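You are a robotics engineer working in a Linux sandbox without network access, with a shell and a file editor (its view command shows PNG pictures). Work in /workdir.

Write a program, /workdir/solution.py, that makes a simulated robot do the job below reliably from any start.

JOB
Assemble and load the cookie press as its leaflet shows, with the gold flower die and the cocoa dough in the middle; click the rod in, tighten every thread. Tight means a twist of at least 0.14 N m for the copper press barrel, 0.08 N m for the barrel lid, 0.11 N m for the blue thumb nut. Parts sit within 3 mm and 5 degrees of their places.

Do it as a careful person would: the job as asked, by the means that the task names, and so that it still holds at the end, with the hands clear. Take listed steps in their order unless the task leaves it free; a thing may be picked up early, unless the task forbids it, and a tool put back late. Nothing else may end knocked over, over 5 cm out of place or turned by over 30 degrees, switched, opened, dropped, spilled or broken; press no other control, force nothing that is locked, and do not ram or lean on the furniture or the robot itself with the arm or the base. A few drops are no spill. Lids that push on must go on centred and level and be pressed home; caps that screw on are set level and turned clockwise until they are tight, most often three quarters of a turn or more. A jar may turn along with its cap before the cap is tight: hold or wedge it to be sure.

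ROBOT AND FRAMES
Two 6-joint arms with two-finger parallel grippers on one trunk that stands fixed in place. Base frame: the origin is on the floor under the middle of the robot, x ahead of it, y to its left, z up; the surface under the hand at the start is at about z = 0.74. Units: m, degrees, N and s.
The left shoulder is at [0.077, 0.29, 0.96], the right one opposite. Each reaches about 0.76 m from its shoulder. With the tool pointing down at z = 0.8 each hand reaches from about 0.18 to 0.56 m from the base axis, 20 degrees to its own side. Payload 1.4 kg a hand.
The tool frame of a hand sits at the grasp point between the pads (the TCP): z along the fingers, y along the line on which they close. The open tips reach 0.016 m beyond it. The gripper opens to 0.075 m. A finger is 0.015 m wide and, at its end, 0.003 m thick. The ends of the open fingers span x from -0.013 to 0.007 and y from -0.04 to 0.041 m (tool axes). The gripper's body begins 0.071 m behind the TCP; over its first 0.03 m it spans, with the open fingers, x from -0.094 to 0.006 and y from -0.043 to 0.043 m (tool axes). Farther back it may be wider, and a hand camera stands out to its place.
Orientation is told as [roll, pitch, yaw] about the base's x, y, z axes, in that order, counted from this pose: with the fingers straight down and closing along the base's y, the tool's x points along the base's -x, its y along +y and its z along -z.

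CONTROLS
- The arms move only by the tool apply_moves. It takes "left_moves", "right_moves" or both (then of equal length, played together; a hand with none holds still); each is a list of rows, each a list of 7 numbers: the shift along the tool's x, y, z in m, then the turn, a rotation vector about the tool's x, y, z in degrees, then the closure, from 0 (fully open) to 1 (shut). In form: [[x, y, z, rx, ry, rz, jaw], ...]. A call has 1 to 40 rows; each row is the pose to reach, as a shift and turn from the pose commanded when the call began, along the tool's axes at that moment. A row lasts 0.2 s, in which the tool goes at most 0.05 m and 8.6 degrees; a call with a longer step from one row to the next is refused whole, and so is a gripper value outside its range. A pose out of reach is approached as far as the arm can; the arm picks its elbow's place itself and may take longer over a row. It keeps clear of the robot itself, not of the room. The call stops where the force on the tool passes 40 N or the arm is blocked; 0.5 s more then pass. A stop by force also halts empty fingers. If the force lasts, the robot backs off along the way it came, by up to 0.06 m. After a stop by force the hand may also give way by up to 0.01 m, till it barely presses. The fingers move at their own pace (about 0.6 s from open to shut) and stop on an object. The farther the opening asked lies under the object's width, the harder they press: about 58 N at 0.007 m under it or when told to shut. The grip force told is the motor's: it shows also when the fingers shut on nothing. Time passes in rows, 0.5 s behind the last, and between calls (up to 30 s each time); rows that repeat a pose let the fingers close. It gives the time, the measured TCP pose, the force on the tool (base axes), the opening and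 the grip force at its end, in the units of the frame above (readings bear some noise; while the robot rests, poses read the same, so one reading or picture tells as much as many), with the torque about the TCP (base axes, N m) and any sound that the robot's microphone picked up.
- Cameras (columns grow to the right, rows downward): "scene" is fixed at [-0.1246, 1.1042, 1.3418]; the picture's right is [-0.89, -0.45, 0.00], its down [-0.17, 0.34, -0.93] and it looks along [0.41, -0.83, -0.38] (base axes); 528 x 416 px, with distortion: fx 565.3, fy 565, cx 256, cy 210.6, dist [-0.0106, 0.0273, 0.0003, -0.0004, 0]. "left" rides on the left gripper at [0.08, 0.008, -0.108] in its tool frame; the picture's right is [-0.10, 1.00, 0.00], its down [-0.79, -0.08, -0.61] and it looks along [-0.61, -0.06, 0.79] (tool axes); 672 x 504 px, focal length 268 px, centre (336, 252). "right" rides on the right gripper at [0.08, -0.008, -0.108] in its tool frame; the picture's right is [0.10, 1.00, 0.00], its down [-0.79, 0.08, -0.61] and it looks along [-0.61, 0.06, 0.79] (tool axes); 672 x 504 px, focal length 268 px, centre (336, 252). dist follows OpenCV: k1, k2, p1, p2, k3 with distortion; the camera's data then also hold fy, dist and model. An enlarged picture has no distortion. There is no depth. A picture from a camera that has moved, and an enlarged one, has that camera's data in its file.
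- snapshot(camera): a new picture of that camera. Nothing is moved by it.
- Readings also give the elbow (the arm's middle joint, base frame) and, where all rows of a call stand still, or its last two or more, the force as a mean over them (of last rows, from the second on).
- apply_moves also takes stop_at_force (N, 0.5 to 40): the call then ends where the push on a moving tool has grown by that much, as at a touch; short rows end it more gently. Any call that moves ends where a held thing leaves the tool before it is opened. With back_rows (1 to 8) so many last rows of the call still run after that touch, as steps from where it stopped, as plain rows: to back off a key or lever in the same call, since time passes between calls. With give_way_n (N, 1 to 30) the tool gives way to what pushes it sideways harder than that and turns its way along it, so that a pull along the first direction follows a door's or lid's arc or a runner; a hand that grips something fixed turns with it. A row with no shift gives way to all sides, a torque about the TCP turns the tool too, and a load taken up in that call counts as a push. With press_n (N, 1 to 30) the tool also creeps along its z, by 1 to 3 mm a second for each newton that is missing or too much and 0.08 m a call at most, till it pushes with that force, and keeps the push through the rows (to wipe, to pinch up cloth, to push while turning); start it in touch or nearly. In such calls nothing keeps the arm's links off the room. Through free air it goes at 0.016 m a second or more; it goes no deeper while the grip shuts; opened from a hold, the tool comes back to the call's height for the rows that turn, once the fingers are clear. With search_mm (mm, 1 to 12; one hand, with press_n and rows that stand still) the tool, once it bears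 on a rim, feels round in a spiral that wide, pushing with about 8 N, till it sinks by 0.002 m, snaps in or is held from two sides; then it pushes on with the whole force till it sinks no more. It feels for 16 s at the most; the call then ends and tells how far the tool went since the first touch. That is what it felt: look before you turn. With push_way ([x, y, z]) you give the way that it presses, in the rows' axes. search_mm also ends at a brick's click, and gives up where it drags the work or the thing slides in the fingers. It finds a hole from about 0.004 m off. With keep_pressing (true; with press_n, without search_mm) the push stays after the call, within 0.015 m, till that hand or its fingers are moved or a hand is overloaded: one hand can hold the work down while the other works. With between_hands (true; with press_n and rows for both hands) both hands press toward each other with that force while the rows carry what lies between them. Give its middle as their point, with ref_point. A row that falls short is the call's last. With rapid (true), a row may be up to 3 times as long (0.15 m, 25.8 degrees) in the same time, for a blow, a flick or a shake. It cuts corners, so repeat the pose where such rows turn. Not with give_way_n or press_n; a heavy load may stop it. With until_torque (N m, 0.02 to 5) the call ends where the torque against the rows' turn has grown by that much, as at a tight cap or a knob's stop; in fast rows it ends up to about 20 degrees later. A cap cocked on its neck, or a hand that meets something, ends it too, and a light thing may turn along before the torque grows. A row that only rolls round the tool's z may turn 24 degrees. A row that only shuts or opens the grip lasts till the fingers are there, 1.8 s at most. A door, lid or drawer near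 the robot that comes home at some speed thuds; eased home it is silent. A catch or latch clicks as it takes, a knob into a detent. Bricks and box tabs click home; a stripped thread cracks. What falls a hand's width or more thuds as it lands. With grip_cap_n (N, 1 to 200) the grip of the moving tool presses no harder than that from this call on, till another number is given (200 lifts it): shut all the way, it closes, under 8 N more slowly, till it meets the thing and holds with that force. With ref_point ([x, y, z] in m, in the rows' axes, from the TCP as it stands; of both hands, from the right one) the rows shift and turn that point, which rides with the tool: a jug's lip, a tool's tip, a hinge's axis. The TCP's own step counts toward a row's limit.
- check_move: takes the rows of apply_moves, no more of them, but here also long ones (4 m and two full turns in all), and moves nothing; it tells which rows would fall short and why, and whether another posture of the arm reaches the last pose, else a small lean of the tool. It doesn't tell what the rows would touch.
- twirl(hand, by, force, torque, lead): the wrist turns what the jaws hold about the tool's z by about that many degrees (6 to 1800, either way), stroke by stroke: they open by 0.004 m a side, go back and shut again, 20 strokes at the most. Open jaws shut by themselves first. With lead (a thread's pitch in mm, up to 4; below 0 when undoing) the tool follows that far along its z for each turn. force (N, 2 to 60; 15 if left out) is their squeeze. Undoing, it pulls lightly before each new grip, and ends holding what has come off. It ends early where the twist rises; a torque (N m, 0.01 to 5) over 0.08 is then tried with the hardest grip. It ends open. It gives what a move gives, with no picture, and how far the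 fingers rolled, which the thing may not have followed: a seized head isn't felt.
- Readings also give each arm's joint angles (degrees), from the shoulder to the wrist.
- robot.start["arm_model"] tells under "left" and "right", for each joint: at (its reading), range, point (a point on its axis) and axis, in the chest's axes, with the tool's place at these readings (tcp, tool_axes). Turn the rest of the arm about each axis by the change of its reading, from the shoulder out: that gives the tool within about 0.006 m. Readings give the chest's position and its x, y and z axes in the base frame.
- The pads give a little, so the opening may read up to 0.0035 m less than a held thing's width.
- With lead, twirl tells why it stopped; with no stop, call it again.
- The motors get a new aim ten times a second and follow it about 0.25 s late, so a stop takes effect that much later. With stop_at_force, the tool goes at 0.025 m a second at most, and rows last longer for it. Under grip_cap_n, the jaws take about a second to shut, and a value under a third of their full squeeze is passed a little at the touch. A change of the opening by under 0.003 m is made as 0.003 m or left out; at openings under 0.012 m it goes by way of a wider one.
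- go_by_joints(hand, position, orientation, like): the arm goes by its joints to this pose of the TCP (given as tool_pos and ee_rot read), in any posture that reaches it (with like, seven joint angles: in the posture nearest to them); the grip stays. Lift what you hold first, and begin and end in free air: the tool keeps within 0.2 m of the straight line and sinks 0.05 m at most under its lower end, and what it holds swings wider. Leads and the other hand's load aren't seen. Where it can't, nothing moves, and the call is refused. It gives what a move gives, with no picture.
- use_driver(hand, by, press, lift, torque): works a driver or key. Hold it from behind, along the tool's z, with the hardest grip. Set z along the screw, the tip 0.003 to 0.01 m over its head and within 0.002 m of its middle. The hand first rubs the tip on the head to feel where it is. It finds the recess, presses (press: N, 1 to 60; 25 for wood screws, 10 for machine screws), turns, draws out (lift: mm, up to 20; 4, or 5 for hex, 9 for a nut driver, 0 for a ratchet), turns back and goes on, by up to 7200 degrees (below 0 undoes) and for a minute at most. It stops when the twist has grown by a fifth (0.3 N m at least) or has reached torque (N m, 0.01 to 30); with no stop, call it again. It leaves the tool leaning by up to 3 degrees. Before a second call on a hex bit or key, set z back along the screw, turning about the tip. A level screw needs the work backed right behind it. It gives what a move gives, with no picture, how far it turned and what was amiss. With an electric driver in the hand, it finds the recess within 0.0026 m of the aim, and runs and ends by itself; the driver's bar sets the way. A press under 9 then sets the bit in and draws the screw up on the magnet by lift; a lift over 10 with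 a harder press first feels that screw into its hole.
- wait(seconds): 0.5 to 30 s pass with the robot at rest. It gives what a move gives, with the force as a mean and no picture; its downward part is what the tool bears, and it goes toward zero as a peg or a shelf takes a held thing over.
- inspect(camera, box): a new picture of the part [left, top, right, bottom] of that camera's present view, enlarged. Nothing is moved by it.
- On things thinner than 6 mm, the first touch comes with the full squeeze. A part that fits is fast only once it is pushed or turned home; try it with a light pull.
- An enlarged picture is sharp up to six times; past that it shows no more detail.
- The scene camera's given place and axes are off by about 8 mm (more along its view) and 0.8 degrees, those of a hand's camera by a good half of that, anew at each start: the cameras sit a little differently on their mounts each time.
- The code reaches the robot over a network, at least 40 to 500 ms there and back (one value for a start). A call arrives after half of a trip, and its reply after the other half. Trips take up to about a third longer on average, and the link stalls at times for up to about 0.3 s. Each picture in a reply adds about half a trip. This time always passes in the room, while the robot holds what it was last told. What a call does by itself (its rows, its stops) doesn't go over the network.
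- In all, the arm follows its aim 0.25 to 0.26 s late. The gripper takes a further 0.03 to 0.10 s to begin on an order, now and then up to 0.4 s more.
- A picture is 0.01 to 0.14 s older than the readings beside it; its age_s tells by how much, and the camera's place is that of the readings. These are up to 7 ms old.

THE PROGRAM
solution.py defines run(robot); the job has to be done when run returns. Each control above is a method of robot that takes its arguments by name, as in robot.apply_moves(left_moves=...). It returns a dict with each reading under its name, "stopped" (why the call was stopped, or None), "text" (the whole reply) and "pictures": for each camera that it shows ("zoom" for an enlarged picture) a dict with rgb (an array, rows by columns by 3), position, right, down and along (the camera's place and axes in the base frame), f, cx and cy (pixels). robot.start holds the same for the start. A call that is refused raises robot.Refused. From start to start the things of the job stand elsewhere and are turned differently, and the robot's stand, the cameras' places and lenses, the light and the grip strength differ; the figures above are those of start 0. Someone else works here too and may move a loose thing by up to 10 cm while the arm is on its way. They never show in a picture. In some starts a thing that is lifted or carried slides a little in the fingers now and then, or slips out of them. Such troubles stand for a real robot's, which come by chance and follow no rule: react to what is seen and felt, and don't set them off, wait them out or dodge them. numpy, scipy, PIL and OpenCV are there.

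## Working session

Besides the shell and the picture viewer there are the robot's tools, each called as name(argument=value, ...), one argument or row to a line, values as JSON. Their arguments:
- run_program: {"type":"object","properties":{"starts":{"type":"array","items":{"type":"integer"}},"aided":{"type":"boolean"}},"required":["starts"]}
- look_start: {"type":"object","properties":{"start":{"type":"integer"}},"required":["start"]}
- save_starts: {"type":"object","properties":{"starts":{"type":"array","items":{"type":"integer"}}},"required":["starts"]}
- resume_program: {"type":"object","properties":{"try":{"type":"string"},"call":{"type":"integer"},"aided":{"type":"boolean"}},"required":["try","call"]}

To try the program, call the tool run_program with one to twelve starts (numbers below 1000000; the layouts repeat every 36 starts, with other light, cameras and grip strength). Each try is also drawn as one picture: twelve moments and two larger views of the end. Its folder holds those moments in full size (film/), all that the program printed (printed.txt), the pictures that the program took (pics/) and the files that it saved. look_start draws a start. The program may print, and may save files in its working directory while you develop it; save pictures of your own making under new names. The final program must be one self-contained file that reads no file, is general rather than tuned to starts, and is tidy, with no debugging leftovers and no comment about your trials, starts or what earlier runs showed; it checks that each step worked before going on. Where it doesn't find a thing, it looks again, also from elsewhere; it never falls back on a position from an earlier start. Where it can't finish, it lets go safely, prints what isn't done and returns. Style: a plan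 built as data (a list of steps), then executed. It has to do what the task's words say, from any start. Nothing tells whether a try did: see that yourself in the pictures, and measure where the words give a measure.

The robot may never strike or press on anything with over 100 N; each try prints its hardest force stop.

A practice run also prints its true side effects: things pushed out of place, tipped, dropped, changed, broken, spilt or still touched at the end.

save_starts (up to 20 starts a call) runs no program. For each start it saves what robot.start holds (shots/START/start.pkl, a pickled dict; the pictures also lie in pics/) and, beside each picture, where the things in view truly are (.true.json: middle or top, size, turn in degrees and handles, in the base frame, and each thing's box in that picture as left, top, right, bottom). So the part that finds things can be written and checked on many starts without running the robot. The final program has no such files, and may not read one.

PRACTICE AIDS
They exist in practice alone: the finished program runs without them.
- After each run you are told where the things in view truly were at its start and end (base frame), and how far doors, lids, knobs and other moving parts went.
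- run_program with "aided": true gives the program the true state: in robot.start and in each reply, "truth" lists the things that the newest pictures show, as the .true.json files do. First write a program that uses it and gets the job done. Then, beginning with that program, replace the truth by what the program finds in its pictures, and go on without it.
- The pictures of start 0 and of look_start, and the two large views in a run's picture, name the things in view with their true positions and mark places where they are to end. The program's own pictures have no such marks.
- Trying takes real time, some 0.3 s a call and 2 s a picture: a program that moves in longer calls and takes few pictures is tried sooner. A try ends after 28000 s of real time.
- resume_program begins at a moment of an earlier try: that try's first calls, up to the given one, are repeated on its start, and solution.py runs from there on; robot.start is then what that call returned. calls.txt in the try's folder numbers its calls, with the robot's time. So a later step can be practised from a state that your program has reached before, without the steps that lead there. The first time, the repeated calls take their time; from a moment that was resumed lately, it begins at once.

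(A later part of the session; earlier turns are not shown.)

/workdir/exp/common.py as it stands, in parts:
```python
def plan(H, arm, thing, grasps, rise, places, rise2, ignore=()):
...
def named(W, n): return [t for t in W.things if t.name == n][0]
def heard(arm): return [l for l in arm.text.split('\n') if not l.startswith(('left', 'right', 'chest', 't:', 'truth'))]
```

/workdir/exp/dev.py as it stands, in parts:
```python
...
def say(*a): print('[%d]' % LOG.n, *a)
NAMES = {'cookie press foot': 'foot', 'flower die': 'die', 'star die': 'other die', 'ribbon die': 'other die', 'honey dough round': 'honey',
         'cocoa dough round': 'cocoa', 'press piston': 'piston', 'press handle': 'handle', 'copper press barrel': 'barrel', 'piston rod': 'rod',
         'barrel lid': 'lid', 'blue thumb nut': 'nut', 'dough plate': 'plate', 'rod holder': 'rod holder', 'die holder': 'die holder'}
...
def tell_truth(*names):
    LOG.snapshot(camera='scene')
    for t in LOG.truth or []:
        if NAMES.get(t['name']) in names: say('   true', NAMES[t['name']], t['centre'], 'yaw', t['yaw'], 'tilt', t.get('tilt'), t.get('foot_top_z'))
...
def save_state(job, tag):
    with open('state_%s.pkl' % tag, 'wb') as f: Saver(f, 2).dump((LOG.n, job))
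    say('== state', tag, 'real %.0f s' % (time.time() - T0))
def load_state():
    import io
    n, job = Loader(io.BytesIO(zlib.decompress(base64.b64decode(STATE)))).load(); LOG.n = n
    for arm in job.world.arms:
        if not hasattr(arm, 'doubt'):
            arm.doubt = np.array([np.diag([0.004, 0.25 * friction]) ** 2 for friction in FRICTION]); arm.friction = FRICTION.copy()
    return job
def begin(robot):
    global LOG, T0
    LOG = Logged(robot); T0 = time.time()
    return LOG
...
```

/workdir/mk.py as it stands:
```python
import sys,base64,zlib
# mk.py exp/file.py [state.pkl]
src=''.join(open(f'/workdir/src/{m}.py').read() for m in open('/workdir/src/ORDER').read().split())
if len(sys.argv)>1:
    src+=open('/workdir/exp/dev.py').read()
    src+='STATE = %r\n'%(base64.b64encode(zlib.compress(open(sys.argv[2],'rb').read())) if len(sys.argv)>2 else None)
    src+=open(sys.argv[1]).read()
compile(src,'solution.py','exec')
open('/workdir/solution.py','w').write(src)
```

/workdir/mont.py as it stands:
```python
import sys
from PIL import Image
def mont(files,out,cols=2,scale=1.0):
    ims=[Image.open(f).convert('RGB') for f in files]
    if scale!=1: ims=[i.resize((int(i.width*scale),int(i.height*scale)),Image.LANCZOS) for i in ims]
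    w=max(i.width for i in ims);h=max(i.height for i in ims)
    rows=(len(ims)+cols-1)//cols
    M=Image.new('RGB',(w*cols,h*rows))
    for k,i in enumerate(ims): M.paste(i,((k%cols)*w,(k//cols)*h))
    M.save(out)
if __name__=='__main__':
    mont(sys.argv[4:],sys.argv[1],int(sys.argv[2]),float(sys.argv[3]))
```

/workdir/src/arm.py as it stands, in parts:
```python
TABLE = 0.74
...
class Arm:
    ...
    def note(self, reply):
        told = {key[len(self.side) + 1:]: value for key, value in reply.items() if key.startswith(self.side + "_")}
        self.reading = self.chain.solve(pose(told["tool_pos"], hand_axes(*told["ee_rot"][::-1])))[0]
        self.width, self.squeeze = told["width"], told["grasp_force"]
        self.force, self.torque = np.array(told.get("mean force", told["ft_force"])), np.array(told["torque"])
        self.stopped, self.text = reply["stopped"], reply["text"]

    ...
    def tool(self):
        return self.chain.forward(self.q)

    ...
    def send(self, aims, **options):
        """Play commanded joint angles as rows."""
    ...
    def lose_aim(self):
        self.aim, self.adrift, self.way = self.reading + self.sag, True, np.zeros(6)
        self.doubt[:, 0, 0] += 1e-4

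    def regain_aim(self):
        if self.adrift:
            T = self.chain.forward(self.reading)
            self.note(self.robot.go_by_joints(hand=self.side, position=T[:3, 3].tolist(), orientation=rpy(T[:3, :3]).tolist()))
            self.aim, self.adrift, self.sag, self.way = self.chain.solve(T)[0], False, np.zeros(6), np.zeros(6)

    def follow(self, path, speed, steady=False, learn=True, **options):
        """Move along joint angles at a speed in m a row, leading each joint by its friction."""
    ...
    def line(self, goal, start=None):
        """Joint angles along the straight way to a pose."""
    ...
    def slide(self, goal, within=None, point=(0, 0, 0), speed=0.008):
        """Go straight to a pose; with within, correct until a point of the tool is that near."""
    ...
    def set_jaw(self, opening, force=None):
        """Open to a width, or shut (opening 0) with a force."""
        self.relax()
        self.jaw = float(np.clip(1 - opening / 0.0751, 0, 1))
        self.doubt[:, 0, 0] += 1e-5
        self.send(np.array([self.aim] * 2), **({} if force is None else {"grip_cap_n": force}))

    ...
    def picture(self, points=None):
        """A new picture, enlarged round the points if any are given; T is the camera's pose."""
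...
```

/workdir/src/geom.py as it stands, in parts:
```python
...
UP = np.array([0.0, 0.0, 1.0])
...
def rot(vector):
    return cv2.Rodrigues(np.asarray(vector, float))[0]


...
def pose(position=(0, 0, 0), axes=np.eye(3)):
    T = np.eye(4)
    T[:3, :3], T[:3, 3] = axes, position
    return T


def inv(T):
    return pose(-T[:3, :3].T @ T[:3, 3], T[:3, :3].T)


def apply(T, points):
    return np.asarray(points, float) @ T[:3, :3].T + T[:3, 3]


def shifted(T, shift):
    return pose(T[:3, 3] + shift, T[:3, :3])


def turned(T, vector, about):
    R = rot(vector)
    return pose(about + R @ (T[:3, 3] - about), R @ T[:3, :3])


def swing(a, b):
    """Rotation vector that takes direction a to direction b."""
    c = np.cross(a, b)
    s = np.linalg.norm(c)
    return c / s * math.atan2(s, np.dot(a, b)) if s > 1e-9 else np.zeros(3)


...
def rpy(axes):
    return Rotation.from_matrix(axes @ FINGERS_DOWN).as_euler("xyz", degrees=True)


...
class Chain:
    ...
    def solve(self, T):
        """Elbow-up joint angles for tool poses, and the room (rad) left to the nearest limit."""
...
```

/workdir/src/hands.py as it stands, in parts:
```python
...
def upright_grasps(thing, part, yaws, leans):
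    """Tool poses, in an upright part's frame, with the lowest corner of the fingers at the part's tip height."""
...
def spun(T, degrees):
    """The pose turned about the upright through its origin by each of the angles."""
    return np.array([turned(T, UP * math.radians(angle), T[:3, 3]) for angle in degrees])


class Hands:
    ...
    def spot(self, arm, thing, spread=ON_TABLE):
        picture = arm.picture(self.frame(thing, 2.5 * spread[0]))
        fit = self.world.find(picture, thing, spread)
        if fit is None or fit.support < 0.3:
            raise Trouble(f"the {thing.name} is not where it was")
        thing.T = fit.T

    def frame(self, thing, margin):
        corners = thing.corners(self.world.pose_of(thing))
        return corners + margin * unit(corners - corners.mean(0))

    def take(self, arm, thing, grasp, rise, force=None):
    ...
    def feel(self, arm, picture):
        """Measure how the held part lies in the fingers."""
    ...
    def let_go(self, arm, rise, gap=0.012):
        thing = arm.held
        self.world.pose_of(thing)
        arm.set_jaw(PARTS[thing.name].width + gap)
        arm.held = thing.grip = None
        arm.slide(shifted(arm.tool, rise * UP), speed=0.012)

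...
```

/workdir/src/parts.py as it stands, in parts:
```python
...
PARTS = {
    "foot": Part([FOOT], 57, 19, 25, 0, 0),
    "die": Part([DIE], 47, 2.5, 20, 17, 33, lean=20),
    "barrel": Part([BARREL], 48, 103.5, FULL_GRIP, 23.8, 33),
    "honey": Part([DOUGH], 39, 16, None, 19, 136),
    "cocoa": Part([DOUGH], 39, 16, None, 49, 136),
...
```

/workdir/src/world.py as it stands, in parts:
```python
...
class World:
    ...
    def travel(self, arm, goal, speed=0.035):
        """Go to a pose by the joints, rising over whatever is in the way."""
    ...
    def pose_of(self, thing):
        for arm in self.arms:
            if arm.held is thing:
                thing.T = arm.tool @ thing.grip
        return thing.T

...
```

```bash
cd /workdir && cat exp/dev.py exp/common.py exp/m1.py exp/m4.py exp/m6.py exp/m13.py exp/m20.py dv.py
```

```text
import pickle, time, base64, zlib, os
np.set_printoptions(precision=2, suppress=True, linewidth=200)
class Logged:
    def __init__(self, robot):
        self._r = robot; self.Refused = robot.Refused; self.start = robot.start
        self._f = open('log.pkl', 'wb'); self.n = 0; self.truth = robot.start.get('truth')
        self._put('start', {}, robot.start)
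    def _put(self, name, kw, r):
        r = dict(r); r['pictures'] = {k: {a: b for a, b in v.items() if a != 'rgb'} for k, v in (r.get('pictures') or {}).items()}
        pickle.dump((self.n, name, kw, r), self._f); self._f.flush()
    def note(self, tag, data):
        pickle.dump((self.n, 'note', tag, data), self._f); self._f.flush()
    def __getattr__(self, name):
        f = getattr(self._r, name)
        def call(**kw):
            r = f(**kw); self.n += 1; self._put(name, kw, r); self.truth = r.get('truth', self.truth); return r
        return call
def say(*a): print('[%d]' % LOG.n, *a)
NAMES = {'cookie press foot': 'foot', 'flower die': 'die', 'star die': 'other die', 'ribbon die': 'other die', 'honey dough round': 'honey',
         'cocoa dough round': 'cocoa', 'press piston': 'piston', 'press handle': 'handle', 'copper press barrel': 'barrel', 'piston rod': 'rod',
         'barrel lid': 'lid', 'blue thumb nut': 'nut', 'dough plate': 'plate', 'rod holder': 'rod holder', 'die holder': 'die holder'}
def true_things(truth):
    out = []; had = set()
    for t in truth:
        n = NAMES.get(t['name']); key = (t['name'], tuple(t['centre']))
        if not n or key in had: continue
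        had.add(key)
        th = Thing(n, PARTS[n].shapes if n in PARTS else STANDS[n]); c = np.array(t['centre']); R = rot(UP * math.radians(t['yaw']))
        if n == 'barrel':
            R = R @ rot(UP * math.pi) @ rot([0, math.radians(88.5), 0]); th.T = pose([c[0], c[1], 0.7652] - 0.056 * R[:, 2], R)
        else:
            z = {'die': .76, 'other die': .76, 'honey': .7437, 'cocoa': .7437, 'rod': .748}.get(n, .74)
            th.T = pose([c[0], c[1], z], R)
        out.append(th)
    return out
def tell_truth(*names):
    LOG.snapshot(camera='scene')
    for t in LOG.truth or []:
        if NAMES.get(t['name']) in names: say('   true', NAMES[t['name']], t['centre'], 'yaw', t['yaw'], 'tilt', t.get('tilt'), t.get('foot_top_z'))
def draw(pic, solids, covers=(), img=None, col=(255, 0, 255)):
    img = pic.rgb.copy() if img is None else img
    o, P, t, g = visible_edges(pic, solids, covers, spacing=6)
    if len(o):
        for x, y in edge_pixels(pic, [T for _, T in solids], o, P, t)[0]: cv2.circle(img, (int(x * 16), int(y * 16)), 14, col, -1, cv2.LINE_AA, 4)
    return img
_find = World.find
def find(self, picture, thing, spread, *a, **kw):
    guess = kw.get('guess'); guess = self.pose_of(thing) if guess is None else guess
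    fit = _find(self, picture, thing, spread, *a, **kw)
    if not hasattr(picture, 'n'): picture.n = LOG.n
    LOG.note('find', dict(n=picture.n, name=thing.name, C=picture.T, guess=guess, T=fit and fit.T, support=fit and fit.support, tool=picture.arm.tool, side=picture.arm.side, width=picture.arm.width, spread=spread))
    if fit and picture.zoom > 1.05:
        picture.drawn = draw(picture, thing.solids(inv(picture.T) @ fit.T), self.covers(picture, thing), getattr(picture, 'drawn', None), (0, 255, 0) if thing.grip is not None else (255, 0, 255))
        cv2.imwrite('fit_%03d.jpg' % picture.n, picture.drawn[..., ::-1])
        if VERBOSE: say('  find', thing.name, 'sup %.2f seen %.0f' % (fit.support, fit.seen * 1000), 'shift', (thing.middle(fit.T) - thing.middle(guess)) * 1000, 'turn', np.degrees(rotvec(fit.T[:3, :3] @ guess[:3, :3].T)))
    return fit
World.find = find
VERBOSE = True
class Saver(pickle.Pickler):
    def persistent_id(self, o):
        if isinstance(o, Logged): return ('robot',)
        if isinstance(o, (Turned, Block, Part)):
            for k, v in globals().items():
                if v is o: return ('global', k)
            for k, v in PARTS.items():
                if v is o: return ('part', k)
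        if isinstance(o, Picture): return ('none',)
        if isinstance(o, type) and globals().get(o.__name__) is o and o.__module__ == World.__module__: return ('global', o.__name__)
class Loader(pickle.Unpickler):
    def persistent_load(self, p):
        return LOG if p[0] == 'robot' else None if p[0] == 'none' else PARTS[p[1]] if p[0] == 'part' else globals()[p[1]]
def save_state(job, tag):
    with open('state_%s.pkl' % tag, 'wb') as f: Saver(f, 2).dump((LOG.n, job))
    say('== state', tag, 'real %.0f s' % (time.time() - T0))
def load_state():
    import io
    n, job = Loader(io.BytesIO(zlib.decompress(base64.b64decode(STATE)))).load(); LOG.n = n
    for arm in job.world.arms:
        if not hasattr(arm, 'doubt'):
            arm.doubt = np.array([np.diag([0.004, 0.25 * friction]) ** 2 for friction in FRICTION]); arm.friction = FRICTION.copy()
    return job
def begin(robot):
    global LOG, T0
    LOG = Logged(robot); T0 = time.time()
    return LOG
_send = Arm.send
def send(self, aims, **options):
    before = self.reading, self.aim, self.adrift
    _send(self, aims, **options)
    LOG.note('send', dict(side=self.side, q0=before[0], aim0=before[1], adrift=before[2], aims=aims, q1=self.reading, options=options, force=self.force, torque=self.torque, held=self.held and self.held.name))
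Arm.send = send
def plan(H, arm, thing, grasps, rise, places, rise2, ignore=()):
    part = PARTS[thing.name]
    c1 = H.awkwardness(arm, thing.T @ grasps, rise, part.opening, ignore=(thing,) + tuple(ignore))
    best = None
    for k in np.argsort(c1)[:12]:
        if not np.isfinite(c1[k]): break
        c2 = H.awkwardness(arm, places @ grasps[k], rise2, part.opening, ignore=(thing,) + tuple(ignore))
        if best is None or c1[k] + c2.min() < best[0]: best = c1[k] + c2.min(), grasps[k], places[c2.argmin()]
    say('plan', thing.name, '%.2f' % best[0], rpy((thing.T @ best[1])[:3, :3]), rpy((best[2] @ best[1])[:3, :3]))
    return best[1:]
def named(W, n): return [t for t in W.things if t.name == n][0]
def heard(arm): return [l for l in arm.text.split('\n') if not l.startswith(('left', 'right', 'chest', 't:', 'truth'))]
def plan(H, arm, thing, grasps, rise, places, rise2, ignore=()):
    part = PARTS[thing.name]
    c1 = H.awkwardness(arm, thing.T @ grasps, rise, part.opening, ignore=(thing,) + tuple(ignore))
    best = None
    for k in np.argsort(c1)[:12]:
        if not np.isfinite(c1[k]): break
        c2 = H.awkwardness(arm, places @ grasps[k], rise2, part.opening, ignore=(thing,) + tuple(ignore))
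        if best is None or c1[k] + c2.min() < best[0]: best = c1[k] + c2.min(), grasps[k], places[c2.argmin()]
    say('plan', thing.name, '%.2f' % best[0], rpy((thing.T @ best[1])[:3, :3]), rpy((best[2] @ best[1])[:3, :3]))
    return best[1:]
def named(W, n): return [t for t in W.things if t.name == n][0]
def run(robot):
    robot = begin(robot); W = World(robot); H = Hands(W)
    W.things = true_things(robot.truth); true = [t.T.copy() for t in W.things]
    b = named(W, 'barrel')
    W.left.offsets = np.radians([0, -1, 1.7, -1.75, -1.05, -1.1]); W.right.offsets = np.radians([.35, .7, -.7, .75, 1.7, -1.5])
    sightings = []
    for arm in W.arms: say(arm.find_mount(arm.adopt(robot.start['pictures'][arm.side])))
    for arm in W.arms[::-1]:
        W.park(W.other(arm))
        for q in survey_postures(arm):
            W.travel(arm, arm.chain.forward(q)); p = arm.picture(); n = 0
            for t in W.things:
                if t.name in ('barrel', 'rod', 'plate', 'die holder', 'rod holder'): continue
                f = W.find(p, t, [.006, .006, .003, .01, .01, .01])
                if f and f.support > 0.5 and f.seen > 0.08: sightings.append((p, t, apply(inv(p.T), t.middle(f.T)))); n += 1
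            say(arm.side, n, np.degrees(arm.q - q), np.degrees(arm.friction), np.degrees(arm.sag))
    t = time.time(); say('cal', W.calibrate(sightings), time.time() - t)
    for arm in W.arms: say(np.degrees(arm.offsets))
    for t, T in zip(W.things, true): say(t.name, (t.T[:3, 3] - T[:3, 3]) * 1000)
    save_state(H, 'survey')
    arm = W.left; foot = named(W, 'foot')
    G, D = plan(H, arm, foot, upright_grasps(foot, PARTS['foot'], range(0, 360, 10), (0, 10, 20)), 0.03, spun(pose([0.35, 0.19, 0.74]), range(0, 360, 10)), 0.03)
    H.take(arm, foot, G, 0.03); say('width', arm.width, arm.squeeze)
    H.feel(arm, arm.picture(H.frame(foot, 0.005)))
    arm.slide(shifted(arm.tool, 0.03 * UP))
    H.feel(arm, arm.picture(H.frame(foot, 0.005)))
    W.travel(arm, shifted(D, 0.03 * UP) @ inv(foot.grip))
    arm.slide(shifted(D, 0.004 * UP) @ inv(foot.grip), within=0.001)
    for k in range(4):
        arm.slide(shifted(D, (0.002 - 0.002 * k) * UP) @ inv(foot.grip)); say('down', (W.pose_of(foot)[2, 3] - 0.74) * 1000, arm.force, np.degrees(arm.aim - arm.reading))
    H.let_go(arm, 0.03); H.spot(arm, foot); tell_truth('foot'); say(foot.T[:3, 3] * 1000)
    save_state(H, 'foot')
def plan(H, arm, thing, grasps, rise, places, rise2, ignore=()):
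    part = PARTS[thing.name]
    c1 = H.awkwardness(arm, thing.T @ grasps, rise, part.opening, ignore=(thing,) + tuple(ignore))
    best = None
    for k in np.argsort(c1)[:12]:
        if not np.isfinite(c1[k]): break
        c2 = H.awkwardness(arm, places @ grasps[k], rise2, part.opening, ignore=(thing,) + tuple(ignore))
        if best is None or c1[k] + c2.min() < best[0]: best = c1[k] + c2.min(), grasps[k], places[c2.argmin()]
    say('plan', thing.name, '%.2f' % best[0], rpy((thing.T @ best[1])[:3, :3]), rpy((best[2] @ best[1])[:3, :3]))
    return best[1:]
def named(W, n): return [t for t in W.things if t.name == n][0]
def run(robot):
    robot = begin(robot); H = load_state(); W = H.world; arm = W.left
    foot = named(W, 'foot'); b = named(W, 'barrel'); Y = range(0, 360, 10)
    b.T = pose([0.529, 0.193, 0.7645], rot(UP * math.radians(89)) @ rot([0, math.radians(88.5), 0])) @ pose([0, 0, -0.056])
    G, D = plan(H, arm, b, lying_grasps(range(10, 71, 5)), 0.05, spun(shifted(foot.T, 0.028 * UP), Y), 0.03, ignore=(foot,)); say(G[:3, 3])
    H.take(arm, b, G, 0.05); say('width', arm.width, arm.squeeze)
    arm.slide(shifted(arm.tool, 0.06 * UP))
    side = (D @ inv(b.grip))[:3, 1]
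    W.travel(arm, shifted(D, 0.025 * UP + 0.075 * side) @ inv(b.grip))
    p = arm.picture(); H.feel(arm, p); H.spot(arm, foot)
    D = pose([*foot.T[:2, 3], 0.74], D[:3, :3])
    arm.slide(shifted(D, 0.045 * UP) @ inv(b.grip))
    H.feel(arm, arm.picture(H.frame(b, 0.005)))
    arm.slide(shifted(D, 0.036 * UP) @ inv(b.grip), within=0.001, point=b.grip[:3, 3])
    arm.picture(H.frame(b, 0.005)); tell_truth('foot', 'barrel'); say(W.pose_of(b)[:3, 3] * 1000, foot.T[:3, 3] * 1000)
    save_state(H, 'over')
    for k in range(4):
        arm.follow(arm.line(shifted(D, (0.031 - 0.004 * k) * UP) @ inv(b.grip)), 0.003, learn=False)
        say(W.pose_of(b)[:3, 3] * 1000, arm.force, arm.stopped)
    tell_truth('foot', 'barrel')
    H.let_go(arm, 0.09, 0.02); tell_truth('foot', 'barrel')
    b.T = pose(apply(foot.T, [0, 0, 0.029]))
    H.spot(arm, b, np.array([.004, .004, .004, .03, .03, .01]))
    save_state(H, 'in')
def plan(H, arm, thing, grasps, rise, places, rise2, ignore=()):
    part = PARTS[thing.name]
    c1 = H.awkwardness(arm, thing.T @ grasps, rise, part.opening, ignore=(thing,) + tuple(ignore))
    best = None
    for k in np.argsort(c1)[:12]:
        if not np.isfinite(c1[k]): break
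        c2 = H.awkwardness(arm, places @ grasps[k], rise2, part.opening, ignore=(thing,) + tuple(ignore))
        if best is None or c1[k] + c2.min() < best[0]: best = c1[k] + c2.min(), grasps[k], places[c2.argmin()]
    say('plan', thing.name, '%.2f' % best[0], rpy((thing.T @ best[1])[:3, :3]), rpy((best[2] @ best[1])[:3, :3]))
    return best[1:]
def named(W, n): return [t for t in W.things if t.name == n][0]
def extra(r): return [l for l in r['text'].split('\n') if not l.startswith(('left_', 'right_', 'chest', 't:', 'left joints', 'right joints', 'truth'))]
def arc(arm, centre, degrees, start=None, drop=0):
    start = arm.tool if start is None else start
    return arm.chain.solve(np.array([shifted(turned(start, -UP * math.radians(a), centre), -UP * drop * a / 360) for a in np.linspace(0, degrees, 60)[1:]]))[0]
def run(robot):
    robot = begin(robot); H = load_state(); W = H.world; arm = W.left
    foot = named(W, 'foot'); b = named(W, 'barrel'); PARTS['barrel'].tip = 0.1035
    W.pose_of(b); arm.held = b.grip = None
    for k in range(5):
        arm.set_jaw(0.066)
        G = upright_grasps(b, PARTS['barrel'], [75], (0,))[0]; goal = pose(b.T[:3, 3]) @ G
        arm.slide(shifted(arm.tool, 0.012 * UP)); arm.regain_aim()
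        W.travel(arm, shifted(goal, 0.014 * UP))
        H.spot(arm, b, np.array([.004, .004, .002, .01, .01, .01])); b.T = pose(b.T[:3, 3])
        arm.slide(b.T @ G, within=0.001, point=(0, 0, 0.012)); arm.set_jaw(0, 40); say('width', arm.width, arm.force, arm.torque)
        H.spot(arm, b, np.array([.002, .002, .002, .01, .01, .01])); c = apply(b.T, [0, 0, 0.105]); grip = inv(arm.tool) @ b.T
        arm.send(np.array([arm.aim] * 5), press_n=12); say('pressed', arm.tool[:3, 3] * 1000, arm.force, arm.torque, extra({'text': arm.text}))
        arm.follow(arc(arm, c, 190), 0.02, steady=True, press_n=12, until_torque=0.3)
        b.T = arm.tool @ grip
        say('stroke', b.T[:3, 3] * 1000, rpy(arm.tool[:3, :3]), arm.force, arm.torque, extra({'text': arm.text}))
        tell_truth('foot', 'barrel'); b.T = pose(b.T[:3, 3])
        if arm.stopped: break
    save_state(H, 'tight')
def plan(H, arm, thing, grasps, rise, places, rise2, ignore=()):
    part = PARTS[thing.name]
    c1 = H.awkwardness(arm, thing.T @ grasps, rise, part.opening, ignore=(thing,) + tuple(ignore))
    best = None
    for k in np.argsort(c1)[:12]:
        if not np.isfinite(c1[k]): break
        c2 = H.awkwardness(arm, places @ grasps[k], rise2, part.opening, ignore=(thing,) + tuple(ignore))
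        if best is None or c1[k] + c2.min() < best[0]: best = c1[k] + c2.min(), grasps[k], places[c2.argmin()]
    say('plan', thing.name, '%.2f' % best[0], rpy((thing.T @ best[1])[:3, :3]), rpy((best[2] @ best[1])[:3, :3]))
    return best[1:]
def named(W, n): return [t for t in W.things if t.name == n][0]
def heard(arm): return [l for l in arm.text.split('\n') if l.startswith('heard')]
def insert(H, press, thing, arm, leans, seat, depth):
    W = H.world; part = PARTS[thing.name]; Y = range(0, 360, 15)
    W.park(W.other(arm))
    G, D = plan(H, arm, thing, upright_grasps(thing, part, Y, leans), 0.035, spun(shifted(press.T, 0.14 * UP), Y), 0.01, ignore=())
    H.take(arm, thing, G, 0.035); say('width', arm.width, arm.squeeze, heard(arm))
    arm.slide(shifted(arm.tool, 0.04 * UP)); say('width', arm.width, arm.squeeze, heard(arm)); H.feel(arm, arm.picture(H.frame(thing, 0.005)))
    W.travel(arm, shifted(D, 0.012 * UP) @ inv(thing.grip)); say('width', arm.width, arm.squeeze, heard(arm))
    save_state(H, 'over%d' % (seat * 1000))
    H.centre(arm, press, 0.142, 0.001)
    D = W.pose_of(thing); say(D[:3, 3] * 1000, press.T[:3, 3] * 1000)
    arm.follow(arm.line(pose(apply(press.T, [0, 0, 0.136 - depth]), D[:3, :3]) @ inv(thing.grip)), 0.003, learn=False)
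    say('in', W.pose_of(thing)[:3, 3] * 1000, arm.force, heard(arm)); arm.picture(H.frame(thing, 0.01))
    arm.set_jaw(part.width + 0.012); say(heard(arm)); arm.held = thing.grip = None
    arm.slide(shifted(arm.tool, 0.03 * UP)); say(heard(arm))
    W.things.remove(thing); press.body += [(s, pose([0, 0, seat])) for s in part.shapes]
    H.spot(arm, press)
def run(robot):
    robot = begin(robot); H = load_state(); W = H.world; arm = W.left
    press = named(W, 'foot')
    h = [t for t in W.things if t.name == 'honey']
    for thing, arm, seat in ((h[0], W.left, 0.019), (named(W, 'cocoa'), W.left, 0.049), (h[1], W.left, 0.079)):
        insert(H, press, thing, arm, (0, 10, 20, 30, 40), seat, 0.012)
    save_state(H, 'dough')
def plan(H, arm, thing, grasps, rise, places, rise2, ignore=()):
    part = PARTS[thing.name]
    c1 = H.awkwardness(arm, thing.T @ grasps, rise, part.opening, ignore=(thing,) + tuple(ignore))
    best = None
    for k in np.argsort(c1)[:12]:
        if not np.isfinite(c1[k]): break
        c2 = H.awkwardness(arm, places @ grasps[k], rise2, part.opening, ignore=(thing,) + tuple(ignore))
        if best is None or c1[k] + c2.min() < best[0]: best = c1[k] + c2.min(), grasps[k], places[c2.argmin()]
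    say('plan', thing.name, '%.2f' % best[0], rpy((thing.T @ best[1])[:3, :3]), rpy((best[2] @ best[1])[:3, :3]))
    return best[1:]
def named(W, n): return [t for t in W.things if t.name == n][0]
def heard(arm): return [l for l in arm.text.split('\n') if not l.startswith(('left', 'right', 'chest', 't:', 'truth'))]
def run(robot):
    robot = begin(robot); H = load_state(); W = H.world; arm = W.left
    rod = named(W, 'rod')
    pt = np.array([-0.044, 0, -0.071]); R = hand_axes(-15); top = apply(rod.T, [0, 0, 0.094])
    at = lambda h: pose(top + h * UP - R @ pt, R)
    arm.follow(arm.line(at(0.085)), 0.02); arm.slide(at(0.012), within=0.001, point=pt)
    for d in np.arange(0.010, 0.04, 0.002):
        arm.slide(at(0.012), within=0.0015, point=pt); arm.relax(); a = arm.aim
        down = arm.chain.solve(shifted(arm.chain.forward(a), -d * UP))[0]
        arm.send(np.array([down, a]))
        say('tap %.0f' % (d * 1000), (apply(arm.tool, pt) - top) * 1000, arm.force, heard(arm))
        if heard(arm): break
    arm.slide(at(0.09)); tell_truth('rod', 'piston')
import sys,json,pickle,glob,os,time
for _m in open('/workdir/src/ORDER').read().split(): exec(compile(open(f'/workdir/src/{_m}.py').read(),f'/workdir/src/{_m}.py','exec'))
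_s=open('/workdir/exp/dev.py').read(); exec(_s[_s.index('NAMES ='):_s.index('def tell_truth')]); exec(_s[_s.index('def draw'):_s.index('_find =')])
from PIL import Image
np.set_printoptions(precision=2,suppress=True,linewidth=200)
def picdata(f):
    d=json.load(open(f[:-4]+'.json')); d['rgb']=np.array(Image.open(f).convert('RGB')); return d
def loadpic(f):
    d=picdata(f); p=Picture(d); p.T=camera_pose(d); p.name=f
    return p
def loadlog(run):
    L=[]; f=open(run+'/log.pkl','rb')
    while True:
        try: L.append(pickle.load(f))
        except EOFError: return L
class Fake:
    def __init__(s,run):
        s.L=loadlog(run); s.start=dict(s.L[0][3]); s.start['pictures']={h:picdata(f'{run}/pics/000_{h}.png') for h in ('left','right')}
def savemont(imgs,out='v/a.png',cols=3,scale=1):
    if scale!=1: imgs=[cv2.resize(i,None,fx=scale,fy=scale,interpolation=cv2.INTER_AREA) for i in imgs]
    h=max(i.shape[0] for i in imgs); w=max(i.shape[1] for i in imgs); rows=(len(imgs)+cols-1)//cols
    M=np.zeros((h*rows,w*cols,3),np.uint8)
    for k,i in enumerate(imgs): M[(k//cols)*h:(k//cols)*h+i.shape[0],(k%cols)*w:(k%cols)*w+i.shape[1]]=i
    Image.fromarray(M).save(out)
class Loader(pickle.Unpickler):
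    def persistent_load(self, p):
        return None if p[0] in('robot','none') else PARTS[p[1]] if p[0] == 'part' else globals()[p[1]]
def loadstate(f): return Loader(open(f,'rb')).load()[1]
```

View /workdir/start0/pics/000_scene.png

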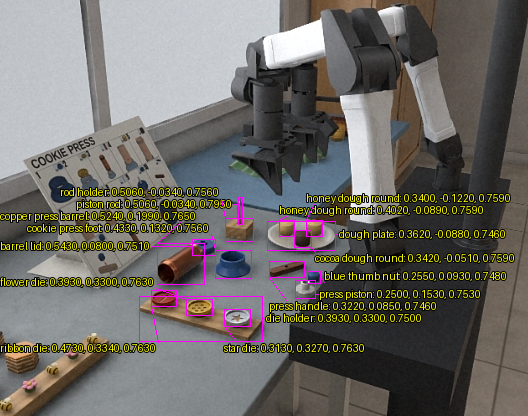

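```bash
cd /workdir && ls runs/042_start0 runs/042_start0/pics runs/042_start0/film; cat runs/042_start0/printed.txt; ls shots/0 shots/0/pics; cat shots/0/pics/000_left.true.json | head -c 3000
```

```text
runs/042_start0:
calls.txt
film
film.png
log.pkl
pics
printed.txt
solution.py

runs/042_start0/film:
00_579s.png
01_579s.png
02_589s.png
03_589s.png
04_589s.png
05_620s.png
06_620s.png
07_635s.png
08_635s.png
09_635s.png
10_635s.png
11_635s.png

runs/042_start0/pics:
405_scene.json
405_scene.png
445_scene.json
445_scene.png
[353] tap 10 [-0.14  0.43 12.35] [-1.1 -0.5  0. ] []
[354] tap 12 [-1.2   0.07 11.61] [-1.1  0.2 -1.8] []
[355] tap 14 [-1.76  0.79  9.91] [-0.3  0.8 -0.2] []
[358] tap 16 [-2.38 -0.22  9.43] [-0.4  0.3 -0.8] []
[361] tap 18 [-2.74  0.16  7.86] [ 0.2  1.1 -1.4] []
[365] tap 20 [-2.19  0.89  8.98] [-0.6  0.2 -0.4] []
[369] tap 22 [-1.05  2.27  6.9 ] [-0.7 -1.1 -0.9] []
[373] tap 24 [-4.48  2.21  5.87] [-1.  -0.9 -0.8] []
[376] tap 26 [-2.16  0.55  7.65] [-0.7  0.5 -2.1] []
[380] tap 28 [-3.99 -0.69  6.75] [ 0.7  0.6 -0.9] []
[383] tap 30 [-4.24  1.77  4.41] [-0.4  0.2 -1.7] []
[386] tap 32 [-3.42  1.39  4.49] [-0.8  0.1 -2.1] ['heard: snap']
[388]    true piston [0.347, 0.193, 0.861] yaw 62.0 tilt 0 [0.848, 0.874]
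[388]    true rod [0.347, 0.193, 0.906] yaw -67.0 tilt 0 [0.859, 0.953]
shots/0:
pics
start.pkl

shots/0/pics:
000_left.json
000_left.png
000_left.true.json
000_right.json
000_right.png
000_right.true.json
000_scene.json
000_scene.png
000_scene.true.json
{"time_s": 0.0, "things": [{"name": "cookie press foot", "centre": [0.433, 0.132, 0.756], "size": [0.08, 0.08, 0.033], "yaw": 97.0, "tilt": 0, "foot_top_z": [0.74, 0.773], "box": [328, 192, 384, 247]}, {"name": "flower die", "centre": [0.393, 0.33, 0.763], "size": [0.047, 0.047, 0.007], "yaw": -88.0, "tilt": 0, "foot_top_z": [0.76, 0.767], "box": [496, 164, 542, 203]}, {"name": "honey dough round", "centre": [0.402, -0.089, 0.759], "size": [0.039, 0.039, 0.03], "yaw": -92.0, "tilt": 0, "foot_top_z": [0.744, 0.773], "box": [180, 205, 216, 237]}, {"name": "cocoa dough round", "centre": [0.342, -0.051, 0.759], "size": [0.039, 0.039, 0.03], "yaw": -92.0, "tilt": 0, "foot_top_z": [0.744, 0.773], "box": [184, 159, 224, 196]}, {"name": "honey dough round", "centre": [0.34, -0.122, 0.759], "size": [0.039, 0.039, 0.03], "yaw": -92.0, "tilt": 0, "foot_top_z": [0.744, 0.773], "box": [130, 164, 174, 200]}, {"name": "press piston", "centre": [0.25, 0.153, 0.753], "size": [0.041, 0.041, 0.026], "yaw": 9.0, "tilt": 0, "foot_top_z": [0.74, 0.766], "box": [340, 36, 381, 87]}, {"name": "press handle", "centre": [0.322, 0.085, 0.746], "size": [0.088, 0.02, 0.012], "yaw": 58.0, "tilt": 0, "foot_top_z": [0.74, 0.752], "box": [271, 122, 343, 167]}, {"name": "copper press barrel", "centre": [0.524, 0.199, 0.765], "size": [0.053, 0.053, 0.112], "yaw": -90.0, "tilt": 88, "foot_top_z": [0.737, 0.793], "box": [368, 256, 418, 289]}, {"name": "piston rod", "centre": [0.506, -0.034, 0.795], "size": [0.01, 0.01, 0.094], "yaw": -83.0, "tilt": 0, "foot_top_z":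 [0.748, 0.842]}, {"name": "barrel lid", "centre": [0.543, 0.08, 0.751], "size": [0.057, 0.057, 0.022], "yaw": -148.0, "tilt": 0, "foot_top_z": [0.74, 0.762], "box": [314, 263, 348, 293]}, {"name": "blue thumb nut", "centre": [0.255, 0.093, 0.748], "size": [0.026, 0.026, 0.017], "yaw": -69.0, "tilt": 0, "foot_top_z": [0.74, 0.757], "box": [289, 62, 316, 93]}, {"name": "dough plate", "centre": [0.362, -0.088, 0.746], "size": [0.166, 0.166, 0.011], "yaw": -92.0, "tilt": 0, "foot_top_z": [0.74, 0.751], "box": [120, 124, 252, 242]}, {"name": "star die", "centre": [0.313, 0.327, 0.763], "size": [0.047, 0.047, 0.007], "yaw": -88.0, "tilt": 0, "foot_top_z": [0.76, 0.767], "box": [510, 84, 566, 137]}, {"name": "rod holder", "centre": [0.506, -0.034, 0.756], "size": [0.056, 0.056, 0.032], "yaw": -83.0, "tilt": 0, "foot_top_z": [0.74, 0.772], "box": [271, 252, 283, 288]}, {"name": "die holder", "centre": [0.393, 0.33, 0.75], "size": [0.06, 0.236, 0.02], "yaw": -88.0, "tilt": 0, "foot_top_z": [0.74, 0.76], "box": [472, 59, 573, 255]}, {"name": "ribbon die", "centre": [0.473, 0.334, 0.763], "size": [0.047, 0.047, 0.007], "yaw": -88.0, "tilt": 0, "foot_top_z": [0.76, 0.767], "box": [485, 223, 524, 253]}]}
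```

```bash
cd /workdir
cat exp/common.py > exp/m21.py && cat >> exp/m21.py <<'E'
def run(robot):
    robot = begin(robot); H = load_state(); W = H.world; arm = W.left; LOG.n = 387
    arm.note(robot.wait(seconds=0.5)); arm.lose_aim(); arm.regain_aim()
    press, rod, lid = named(W, 'foot'), named(W, 'rod'), named(W, 'lid'); Y = range(0, 360, 15)
    say([t.name for t in W.things]); say(press.T[:3, 3] * 1000, rod.T[:3, 3] * 1000, len(press.body))
    rod.T = pose(apply(press.T, [0, 0, 0.119]), rot(UP * math.radians(-67)))
    part = PARTS['lid']; part.tip = 0.007
    G, D = plan(H, arm, lid, upright_grasps(lid, part, Y, (0, 10, 20, 30)), 0.035, spun(shifted(press.T, 0.215 * UP), Y), 0.01)
    H.take(arm, lid, G, 0.035); say('width', arm.width, arm.squeeze, heard(arm))
    arm.slide(shifted(arm.tool, 0.04 * UP)); H.feel(arm, arm.picture(H.frame(lid, 0.005)))
    side = (D @ inv(lid.grip))[:3, 0] * [1, 1, 0]
    W.travel(arm, shifted(D, 0.008 * UP + 0.045 * side) @ inv(lid.grip))
    p = arm.picture(np.vstack([H.frame(lid, 0.005), H.frame(rod, 0.005)])); H.feel(arm, p)
    H.spot(arm, press); H.spot(arm, rod, np.array([.003, .003, .001, .02, .02, .1]))
    top = apply(rod.T, [0, 0, 0.094]); say('top', (top - press.T[:3, 3]) * 1000)
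    save_state(H, 'lidside')
    R = W.pose_of(lid)[:3, :3]; R = rot(swing(R[:, 2], UP)) @ R
    at = lambda h: pose([*(top + (press.T[:3, 3] - top) * np.clip((0.19 - h) / 0.05, 0, 1))[:2], TABLE + h], R) @ inv(lid.grip)
    arm.slide(at(0.217)); arm.slide(at(0.204), within=0.0008, point=lid.grip[:3, 3])
    arm.picture(H.frame(lid, 0.01))
    for h in [0.2, 0.196, 0.192, 0.188, 0.184, 0.178, 0.17, 0.16, 0.15, 0.141, 0.138, 0.135, 0.132, 0.129, 0.126, 0.123]:
        arm.follow(arm.line(at(h)), 0.003, learn=False)
        miss = (W.pose_of(lid)[:3, 3] - (at(h) @ lid.grip)[:3, 3]) * 1000
        say('h %.0f' % (h * 1000), miss, arm.force, heard(arm))
        if h in (0.192, 0.141): arm.picture(H.frame(lid, 0.01))
        if miss[2] > 3: break
    arm.picture(H.frame(lid, 0.01)); tell_truth('lid', 'rod', 'foot')
    H.let_go(arm, 0.012, 0.014); tell_truth('lid', 'rod', 'foot')
    save_state(H, 'lidon')
E
python3 mk.py exp/m21.py runs/040_start0/state_rodloose.pkl
```

```text
(no output)
```

resume_program(
  try="042_start0",
  call=387,
  aided=true,
)

```text
start 0: the program crashed; ended at 663 s after 21 calls; force stops 0; side effects: cp lid is still touched; picture: runs/043_start0/film.png
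truly, at the start (base frame, m): cookie press foot middle [0.433, 0.132, 0.756], turned 97.0 degrees; flower die middle [0.393, 0.33, 0.763], turned -88.0 degrees; honey dough round middle [0.402, -0.089, 0.759], turned -92.0 degrees; cocoa dough round middle [0.342, -0.051, 0.759], turned -92.0 degrees; honey dough round middle [0.34, -0.122, 0.759], turned -92.0 degrees; press piston middle [0.25, 0.153, 0.753], turned 9.0 degrees; press handle middle [0.322, 0.085, 0.746], turned 58.0 degrees; copper press barrel middle [0.524, 0.199, 0.765], turned -90.0 degrees; piston rod middle [0.506, -0.034, 0.795], turned -83.0 degrees; barrel lid middle [0.543, 0.08, 0.751], turned -148.0 degrees; blue thumb nut middle [0.255, 0.093, 0.748], turned -69.0 degrees; dough plate middle [0.362, -0.088, 0.746], turned -92.0 degrees; star die middle [0.313, 0.327, 0.763], turned -88.0 degrees; rod holder middle [0.506, -0.034, 0.756], turned -83.0 degrees; die holder middle [0.393, 0.33, 0.75], turned -88.0 degrees; ribbon die middle [0.473, 0.334, 0.763], turned -88.0 degrees
truly, at the end (base frame, m): cookie press foot middle [0.347, 0.194, 0.756], turned 37.0 degrees; press piston middle [0.347, 0.193, 0.861], turned 62.0 degrees; press handle middle [0.322, 0.085, 0.746], turned 58.0 degrees; copper press barrel middle [0.347, 0.194, 0.82], turned -165.0 degrees; piston rod middle [0.347, 0.193, 0.906], turned -67.0 degrees; barrel lid middle [0.303, 0.19, 0.972], turned -120.0 degrees; blue thumb nut middle [0.255, 0.093, 0.748], turned -69.0 degrees; star die middle [0.313, 0.327, 0.763], turned -88.0 degrees; die holder middle [0.393, 0.33, 0.75], turned -88.0 degrees; ribbon die middle [0.473, 0.334, 0.763], turned -88.0 degrees; dough plate middle [0.361, -0.088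, 0.746], turned -92.0 degrees; rod holder middle [0.505, -0.036, 0.756], turned -83.0 degrees; sugar bee middle [0.495, 0.51, 0.764], turned 0.0 degrees
[389] ['foot', 'handle', 'rod', 'lid', 'nut', 'plate', 'other die', 'rod holder', 'die holder', 'other die', 'piston']
[389] [351.88 186.04 742.97] [351.43 187.24 863.83] 2
[389] plan lid 4.57 [  0. -20. -28.] [  0.51 -20.17  -0.18]
[391]   find lid sup 0.81 seen 419 shift [ 0.76 -3.16 -0.18] turn [-0.18  0.18  0.  ]
[402] width 0.0562 26.9 []
[404]   find lid sup 0.65 seen 407 shift [-0.1  -0.05 -0.03] turn [ 0.02  0.12 -0.  ]
[406]   find lid sup 0.75 seen 407 shift [0.   0.01 0.02] turn [-0.01 -0.07 -0.  ]
[407]   find foot sup 0.93 seen 877 shift [-1.35  2.67 -0.51] turn [ 0.13  0.08 -0.  ]
Traceback (most recent call last):
  File "solution.py", line 1146, in run
    H.spot(arm, press); H.spot(arm, rod, np.array([.003, .003, .001, .02, .02, .1]))
                        ~~~~~~^^^^^^^^^^^^^^^^^^^^^^^^^^^^^^^^^^^^^^^^^^^^^^^^^^^^^^
  File "solution.py", line 943, in spot
    raise Trouble(f"the {thing.name} is not where it was")
<run_path>.Trouble: the rod is not where it was
```

```bash
cd /workdir && ls runs/043_start0 runs/043_start0/pics && python3 mont.py v/a.png 2 0.8 runs/043_start0/fit_406.jpg runs/043_start0/fit_407.jpg $(ls runs/043_start0/pics/*zoom*.png | tail -1) runs/043_start0/film/11*
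```

```text
runs/043_start0:
calls.txt
film
film.png
fit_391.jpg
fit_404.jpg
fit_406.jpg
fit_407.jpg
log.pkl
pics
printed.txt
solution.py

runs/043_start0/pics:
450_zoom.json
450_zoom.png
464_zoom.json
464_zoom.png
466_zoom.json
466_zoom.png
467_zoom.json
467_zoom.png
468_zoom.json
468_zoom.png
```

View /workdir/v/a.png

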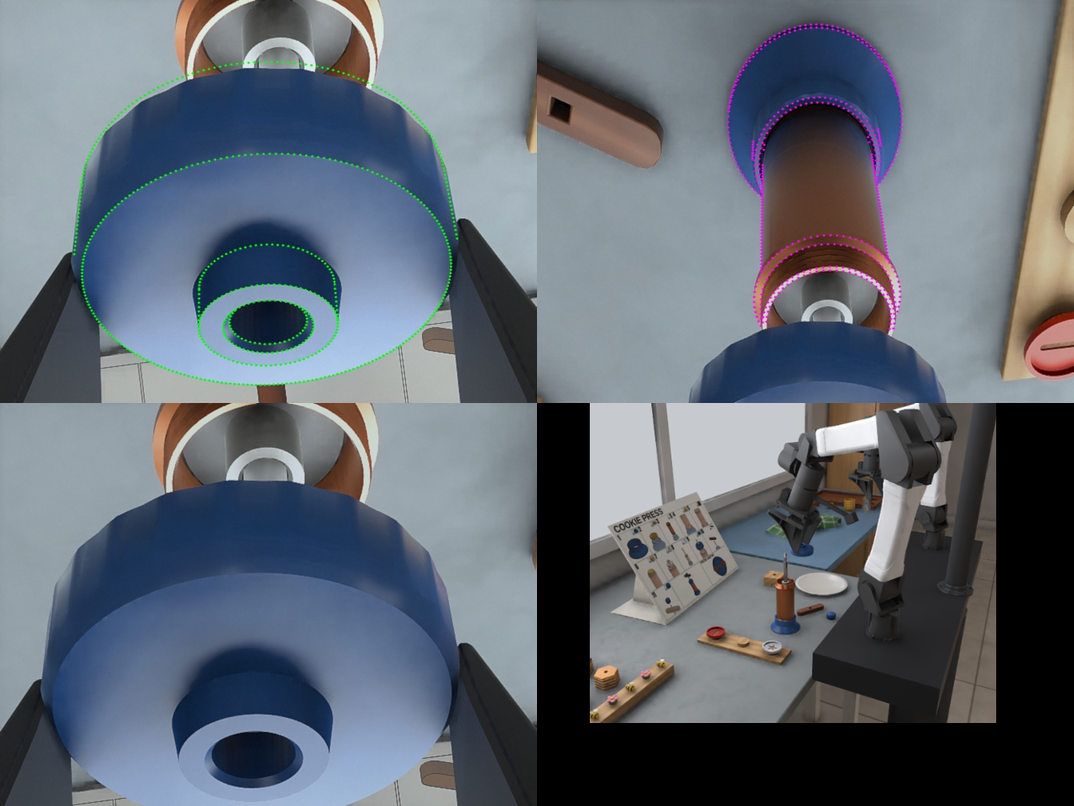

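```bash
cd /workdir && sed -i 's/0.008 \* UP + 0.045 \* side/0.008 * UP - 0.04 * side/' exp/m21.py && python3 mk.py exp/m21.py runs/040_start0/state_rodloose.pkl
```

```text
(no output)
```

resume_program(
  try="042_start0",
  call=387,
  aided=true,
)

```text
start 0: the program ran to its end; ended at 690 s after 44 calls; force stops 0; side effects: none; picture: runs/044_start0/film.png
truly, at the start (base frame, m): cookie press foot middle [0.433, 0.132, 0.756], turned 97.0 degrees; flower die middle [0.393, 0.33, 0.763], turned -88.0 degrees; honey dough round middle [0.402, -0.089, 0.759], turned -92.0 degrees; cocoa dough round middle [0.342, -0.051, 0.759], turned -92.0 degrees; honey dough round middle [0.34, -0.122, 0.759], turned -92.0 degrees; press piston middle [0.25, 0.153, 0.753], turned 9.0 degrees; press handle middle [0.322, 0.085, 0.746], turned 58.0 degrees; copper press barrel middle [0.524, 0.199, 0.765], turned -90.0 degrees; piston rod middle [0.506, -0.034, 0.795], turned -83.0 degrees; barrel lid middle [0.543, 0.08, 0.751], turned -148.0 degrees; blue thumb nut middle [0.255, 0.093, 0.748], turned -69.0 degrees; dough plate middle [0.362, -0.088, 0.746], turned -92.0 degrees; star die middle [0.313, 0.327, 0.763], turned -88.0 degrees; rod holder middle [0.506, -0.034, 0.756], turned -83.0 degrees; die holder middle [0.393, 0.33, 0.75], turned -88.0 degrees; ribbon die middle [0.473, 0.334, 0.763], turned -88.0 degrees
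truly, at the end (base frame, m): cookie press foot middle [0.347, 0.194, 0.756], turned 37.0 degrees; press piston middle [0.347, 0.194, 0.861], turned 63.0 degrees; press handle middle [0.322, 0.085, 0.746], turned 58.0 degrees; copper press barrel middle [0.347, 0.194, 0.82], turned -165.0 degrees; piston rod middle [0.347, 0.194, 0.906], turned -66.0 degrees; barrel lid middle [0.347, 0.194, 0.882], turned -119.0 degrees; blue thumb nut middle [0.255, 0.093, 0.748], turned -69.0 degrees; star die middle [0.313, 0.327, 0.763], turned -88.0 degrees; die holder middle [0.393, 0.33, 0.75], turned -88.0 degrees; ribbon die middle [0.473, 0.334, 0.763], turned -88.0 degrees; rod holder middle [0.505, -0.036, 0.756], turned -83.0 degrees; dough plate middle [0.361, -0.088, 0.746], turned -92.0 degrees; sugar bee middle [0.495, 0.51, 0.764], turned 0.0 degrees; cookie press leaflet middle [0.75, 0.137, 0.873], turned -85.0 degrees; sugar flower middle [0.495, 0.555, 0.762], turned 0.0 degrees
[389] ['foot', 'handle', 'rod', 'lid', 'nut', 'plate', 'other die', 'rod holder', 'die holder', 'other die', 'piston']
[389] [351.88 186.04 742.97] [351.43 187.24 863.83] 2
[389] plan lid 4.57 [  0. -20. -28.] [  0.51 -20.17  -0.18]
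[391]   find lid sup 0.82 seen 419 shift [ 0.77 -3.03 -0.1 ] turn [-0.18  0.18  0.  ]
[400] width 0.0562 27.6 []
[402]   find lid sup 0.64 seen 407 shift [ 0.06 -0.12 -0.05] turn [-0.03  0.12 -0.01]
[404]   find lid sup 0.76 seen 406 shift [ 0.03  0.01 -0.03] turn [-0.01 -0.13 -0.  ]
[405]   find foot sup 0.92 seen 299 shift [-1.05  3.07 -1.  ] turn [ 0.11 -0.02 -0.  ]
[406]   find rod sup 0.94 seen 180 shift [-1.06  2.39 -0.74] turn [-0.02  0.21 -0.19]
[406] top [  1.25  -0.47 213.27]
[406] == state lidside real 22 s
[410] h 200 [-0.01  0.02 -2.98] [0.6 0.3 0.1] []
[411] h 196 [-0.15  0.32  0.56] [-0.3  0.6 -0.7] []
[412] h 192 [-0.93 -0.12 -2.32] [-0.3 -0.8  0. ] []
[414] h 188 [-1.56  0.25 -0.47] [ 1.9 -0.8  0.8] []
[415] h 184 [-0.95  0.65 -2.09] [-0.7  0.4  0.5] []
[416] h 178 [-0.41  0.29 -1.86] [-1.8 -0.1 -0.2] []
[417] h 170 [-0.48  0.25  0.43] [0.7 0.6 0.6] []
[418] h 160 [ 0.21  0.02 -2.78] [-0.9  0.3  0.4] []
[419] h 150 [ 0.16 -1.    1.21] [-0.8 -0.4  1.1] []
[420] h 141 [ 0.82  0.56 -0.82] [-0.1 -1.3  1.8] []
[422] h 138 [ 0.51 -0.48  1.04] [ 2.6 -1.3 -0.4] []
[423] h 135 [ 1.55 -0.71 -1.14] [0.  0.1 0.3] []
[424] h 132 [ 1.74 -0.61  0.86] [ 1.  -0.3  1.9] []
[425] h 129 [ 2.72 -0.82  3.57] [ 1.3 -1.4  6.1] []
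[427]    true foot [0.347, 0.194, 0.757] yaw 37.0 tilt 0 [0.74, 0.773]
[427]    true rod [0.347, 0.195, 0.906] yaw -66.0 tilt 0 [0.859, 0.953]
[427]    true lid [0.347, 0.194, 0.882] yaw -119.0 tilt 0 [0.871, 0.893]
[431]    true foot [0.347, 0.194, 0.756] yaw 37.0 tilt 0 [0.74, 0.773]
[431]    true rod [0.347, 0.194, 0.906] yaw -66.0 tilt 0 [0.859, 0.953]
[431]    true lid [0.347, 0.194, 0.882] yaw -119.0 tilt 0 [0.871, 0.893]
[431] == state lidon real 79 s
```

```bash
cd /workdir
cat >> exp/common.py <<'E'
def arc(arm, centre, degrees, start=None, drop=0):
    start = arm.tool if start is None else start
    return arm.chain.solve(np.array([shifted(turned(start, -UP * math.radians(a), centre), -UP * drop * a / 360) for a in np.linspace(0, degrees, int(degrees / 3) + 2)[1:]]))[0]
def yaws(*names):
    LOG.snapshot(camera='scene')
    return {NAMES[t['name']]: (t['yaw'], t['foot_top_z'][0], *t['centre'][:2]) for t in LOG.truth or [] if NAMES.get(t['name']) in names}
E
cat exp/common.py > exp/m22.py && cat >> exp/m22.py <<'E'
def run(robot):
    robot = begin(robot); H = load_state(); W = H.world; arm = W.left
    press, rod, b = named(W, 'foot'), named(W, 'rod'), named(W, 'lid'); part = PARTS['lid']; part.tip = 0.007
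    b.T = pose(apply(press.T, [0, 0, 0.131]))
    for k in range(6):
        arm.set_jaw(0.072)
        G = upright_grasps(b, part, [75], (0,))[0]; goal = pose(b.T[:3, 3]) @ G
        arm.slide(shifted(arm.tool, 0.012 * UP)); arm.regain_aim()
        W.travel(arm, shifted(goal, 0.014 * UP))
        H.spot(arm, b, np.array([.004, .004, .002, .01, .01, .01])); b.T = pose(b.T[:3, 3])
        arm.slide(b.T @ G, within=0.001, point=(0, 0, 0.012)); arm.set_jaw(0, 40); say('width', arm.width, arm.force, arm.torque)
        H.spot(arm, b, np.array([.002, .002, .002, .01, .01, .01])); c = apply(b.T, [0, 0, 0.01]); grip = inv(arm.tool) @ b.T
        arm.send(np.array([arm.aim] * 5), press_n=10); say('pressed', arm.tool[:3, 3] * 1000, arm.force, arm.torque, heard(arm))
        arm.follow(arc(arm, c, 190), 0.02, steady=True, press_n=10, until_torque=0.15)
        b.T = arm.tool @ grip
        say('stroke', b.T[:3, 3] * 1000, rpy(arm.tool[:3, :3]), arm.force, arm.torque, heard(arm), yaws('foot', 'lid', 'barrel'))
        b.T = pose(b.T[:3, 3])
        if arm.stopped: break
    save_state(H, 'lidtight')
    for k in range(6):
        arm.follow(arc(arm, c, 4), 0.005, steady=True, press_n=10)
        say('more', rpy(arm.tool[:3, :3]), arm.force, arm.torque, heard(arm), yaws('foot', 'lid', 'barrel'))
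    arm.set_jaw(0.072); arm.slide(shifted(arm.tool, 0.1 * UP))
E
python3 mk.py exp/m22.py runs/044_start0/state_lidon.pkl
```

```text
(no output)
```

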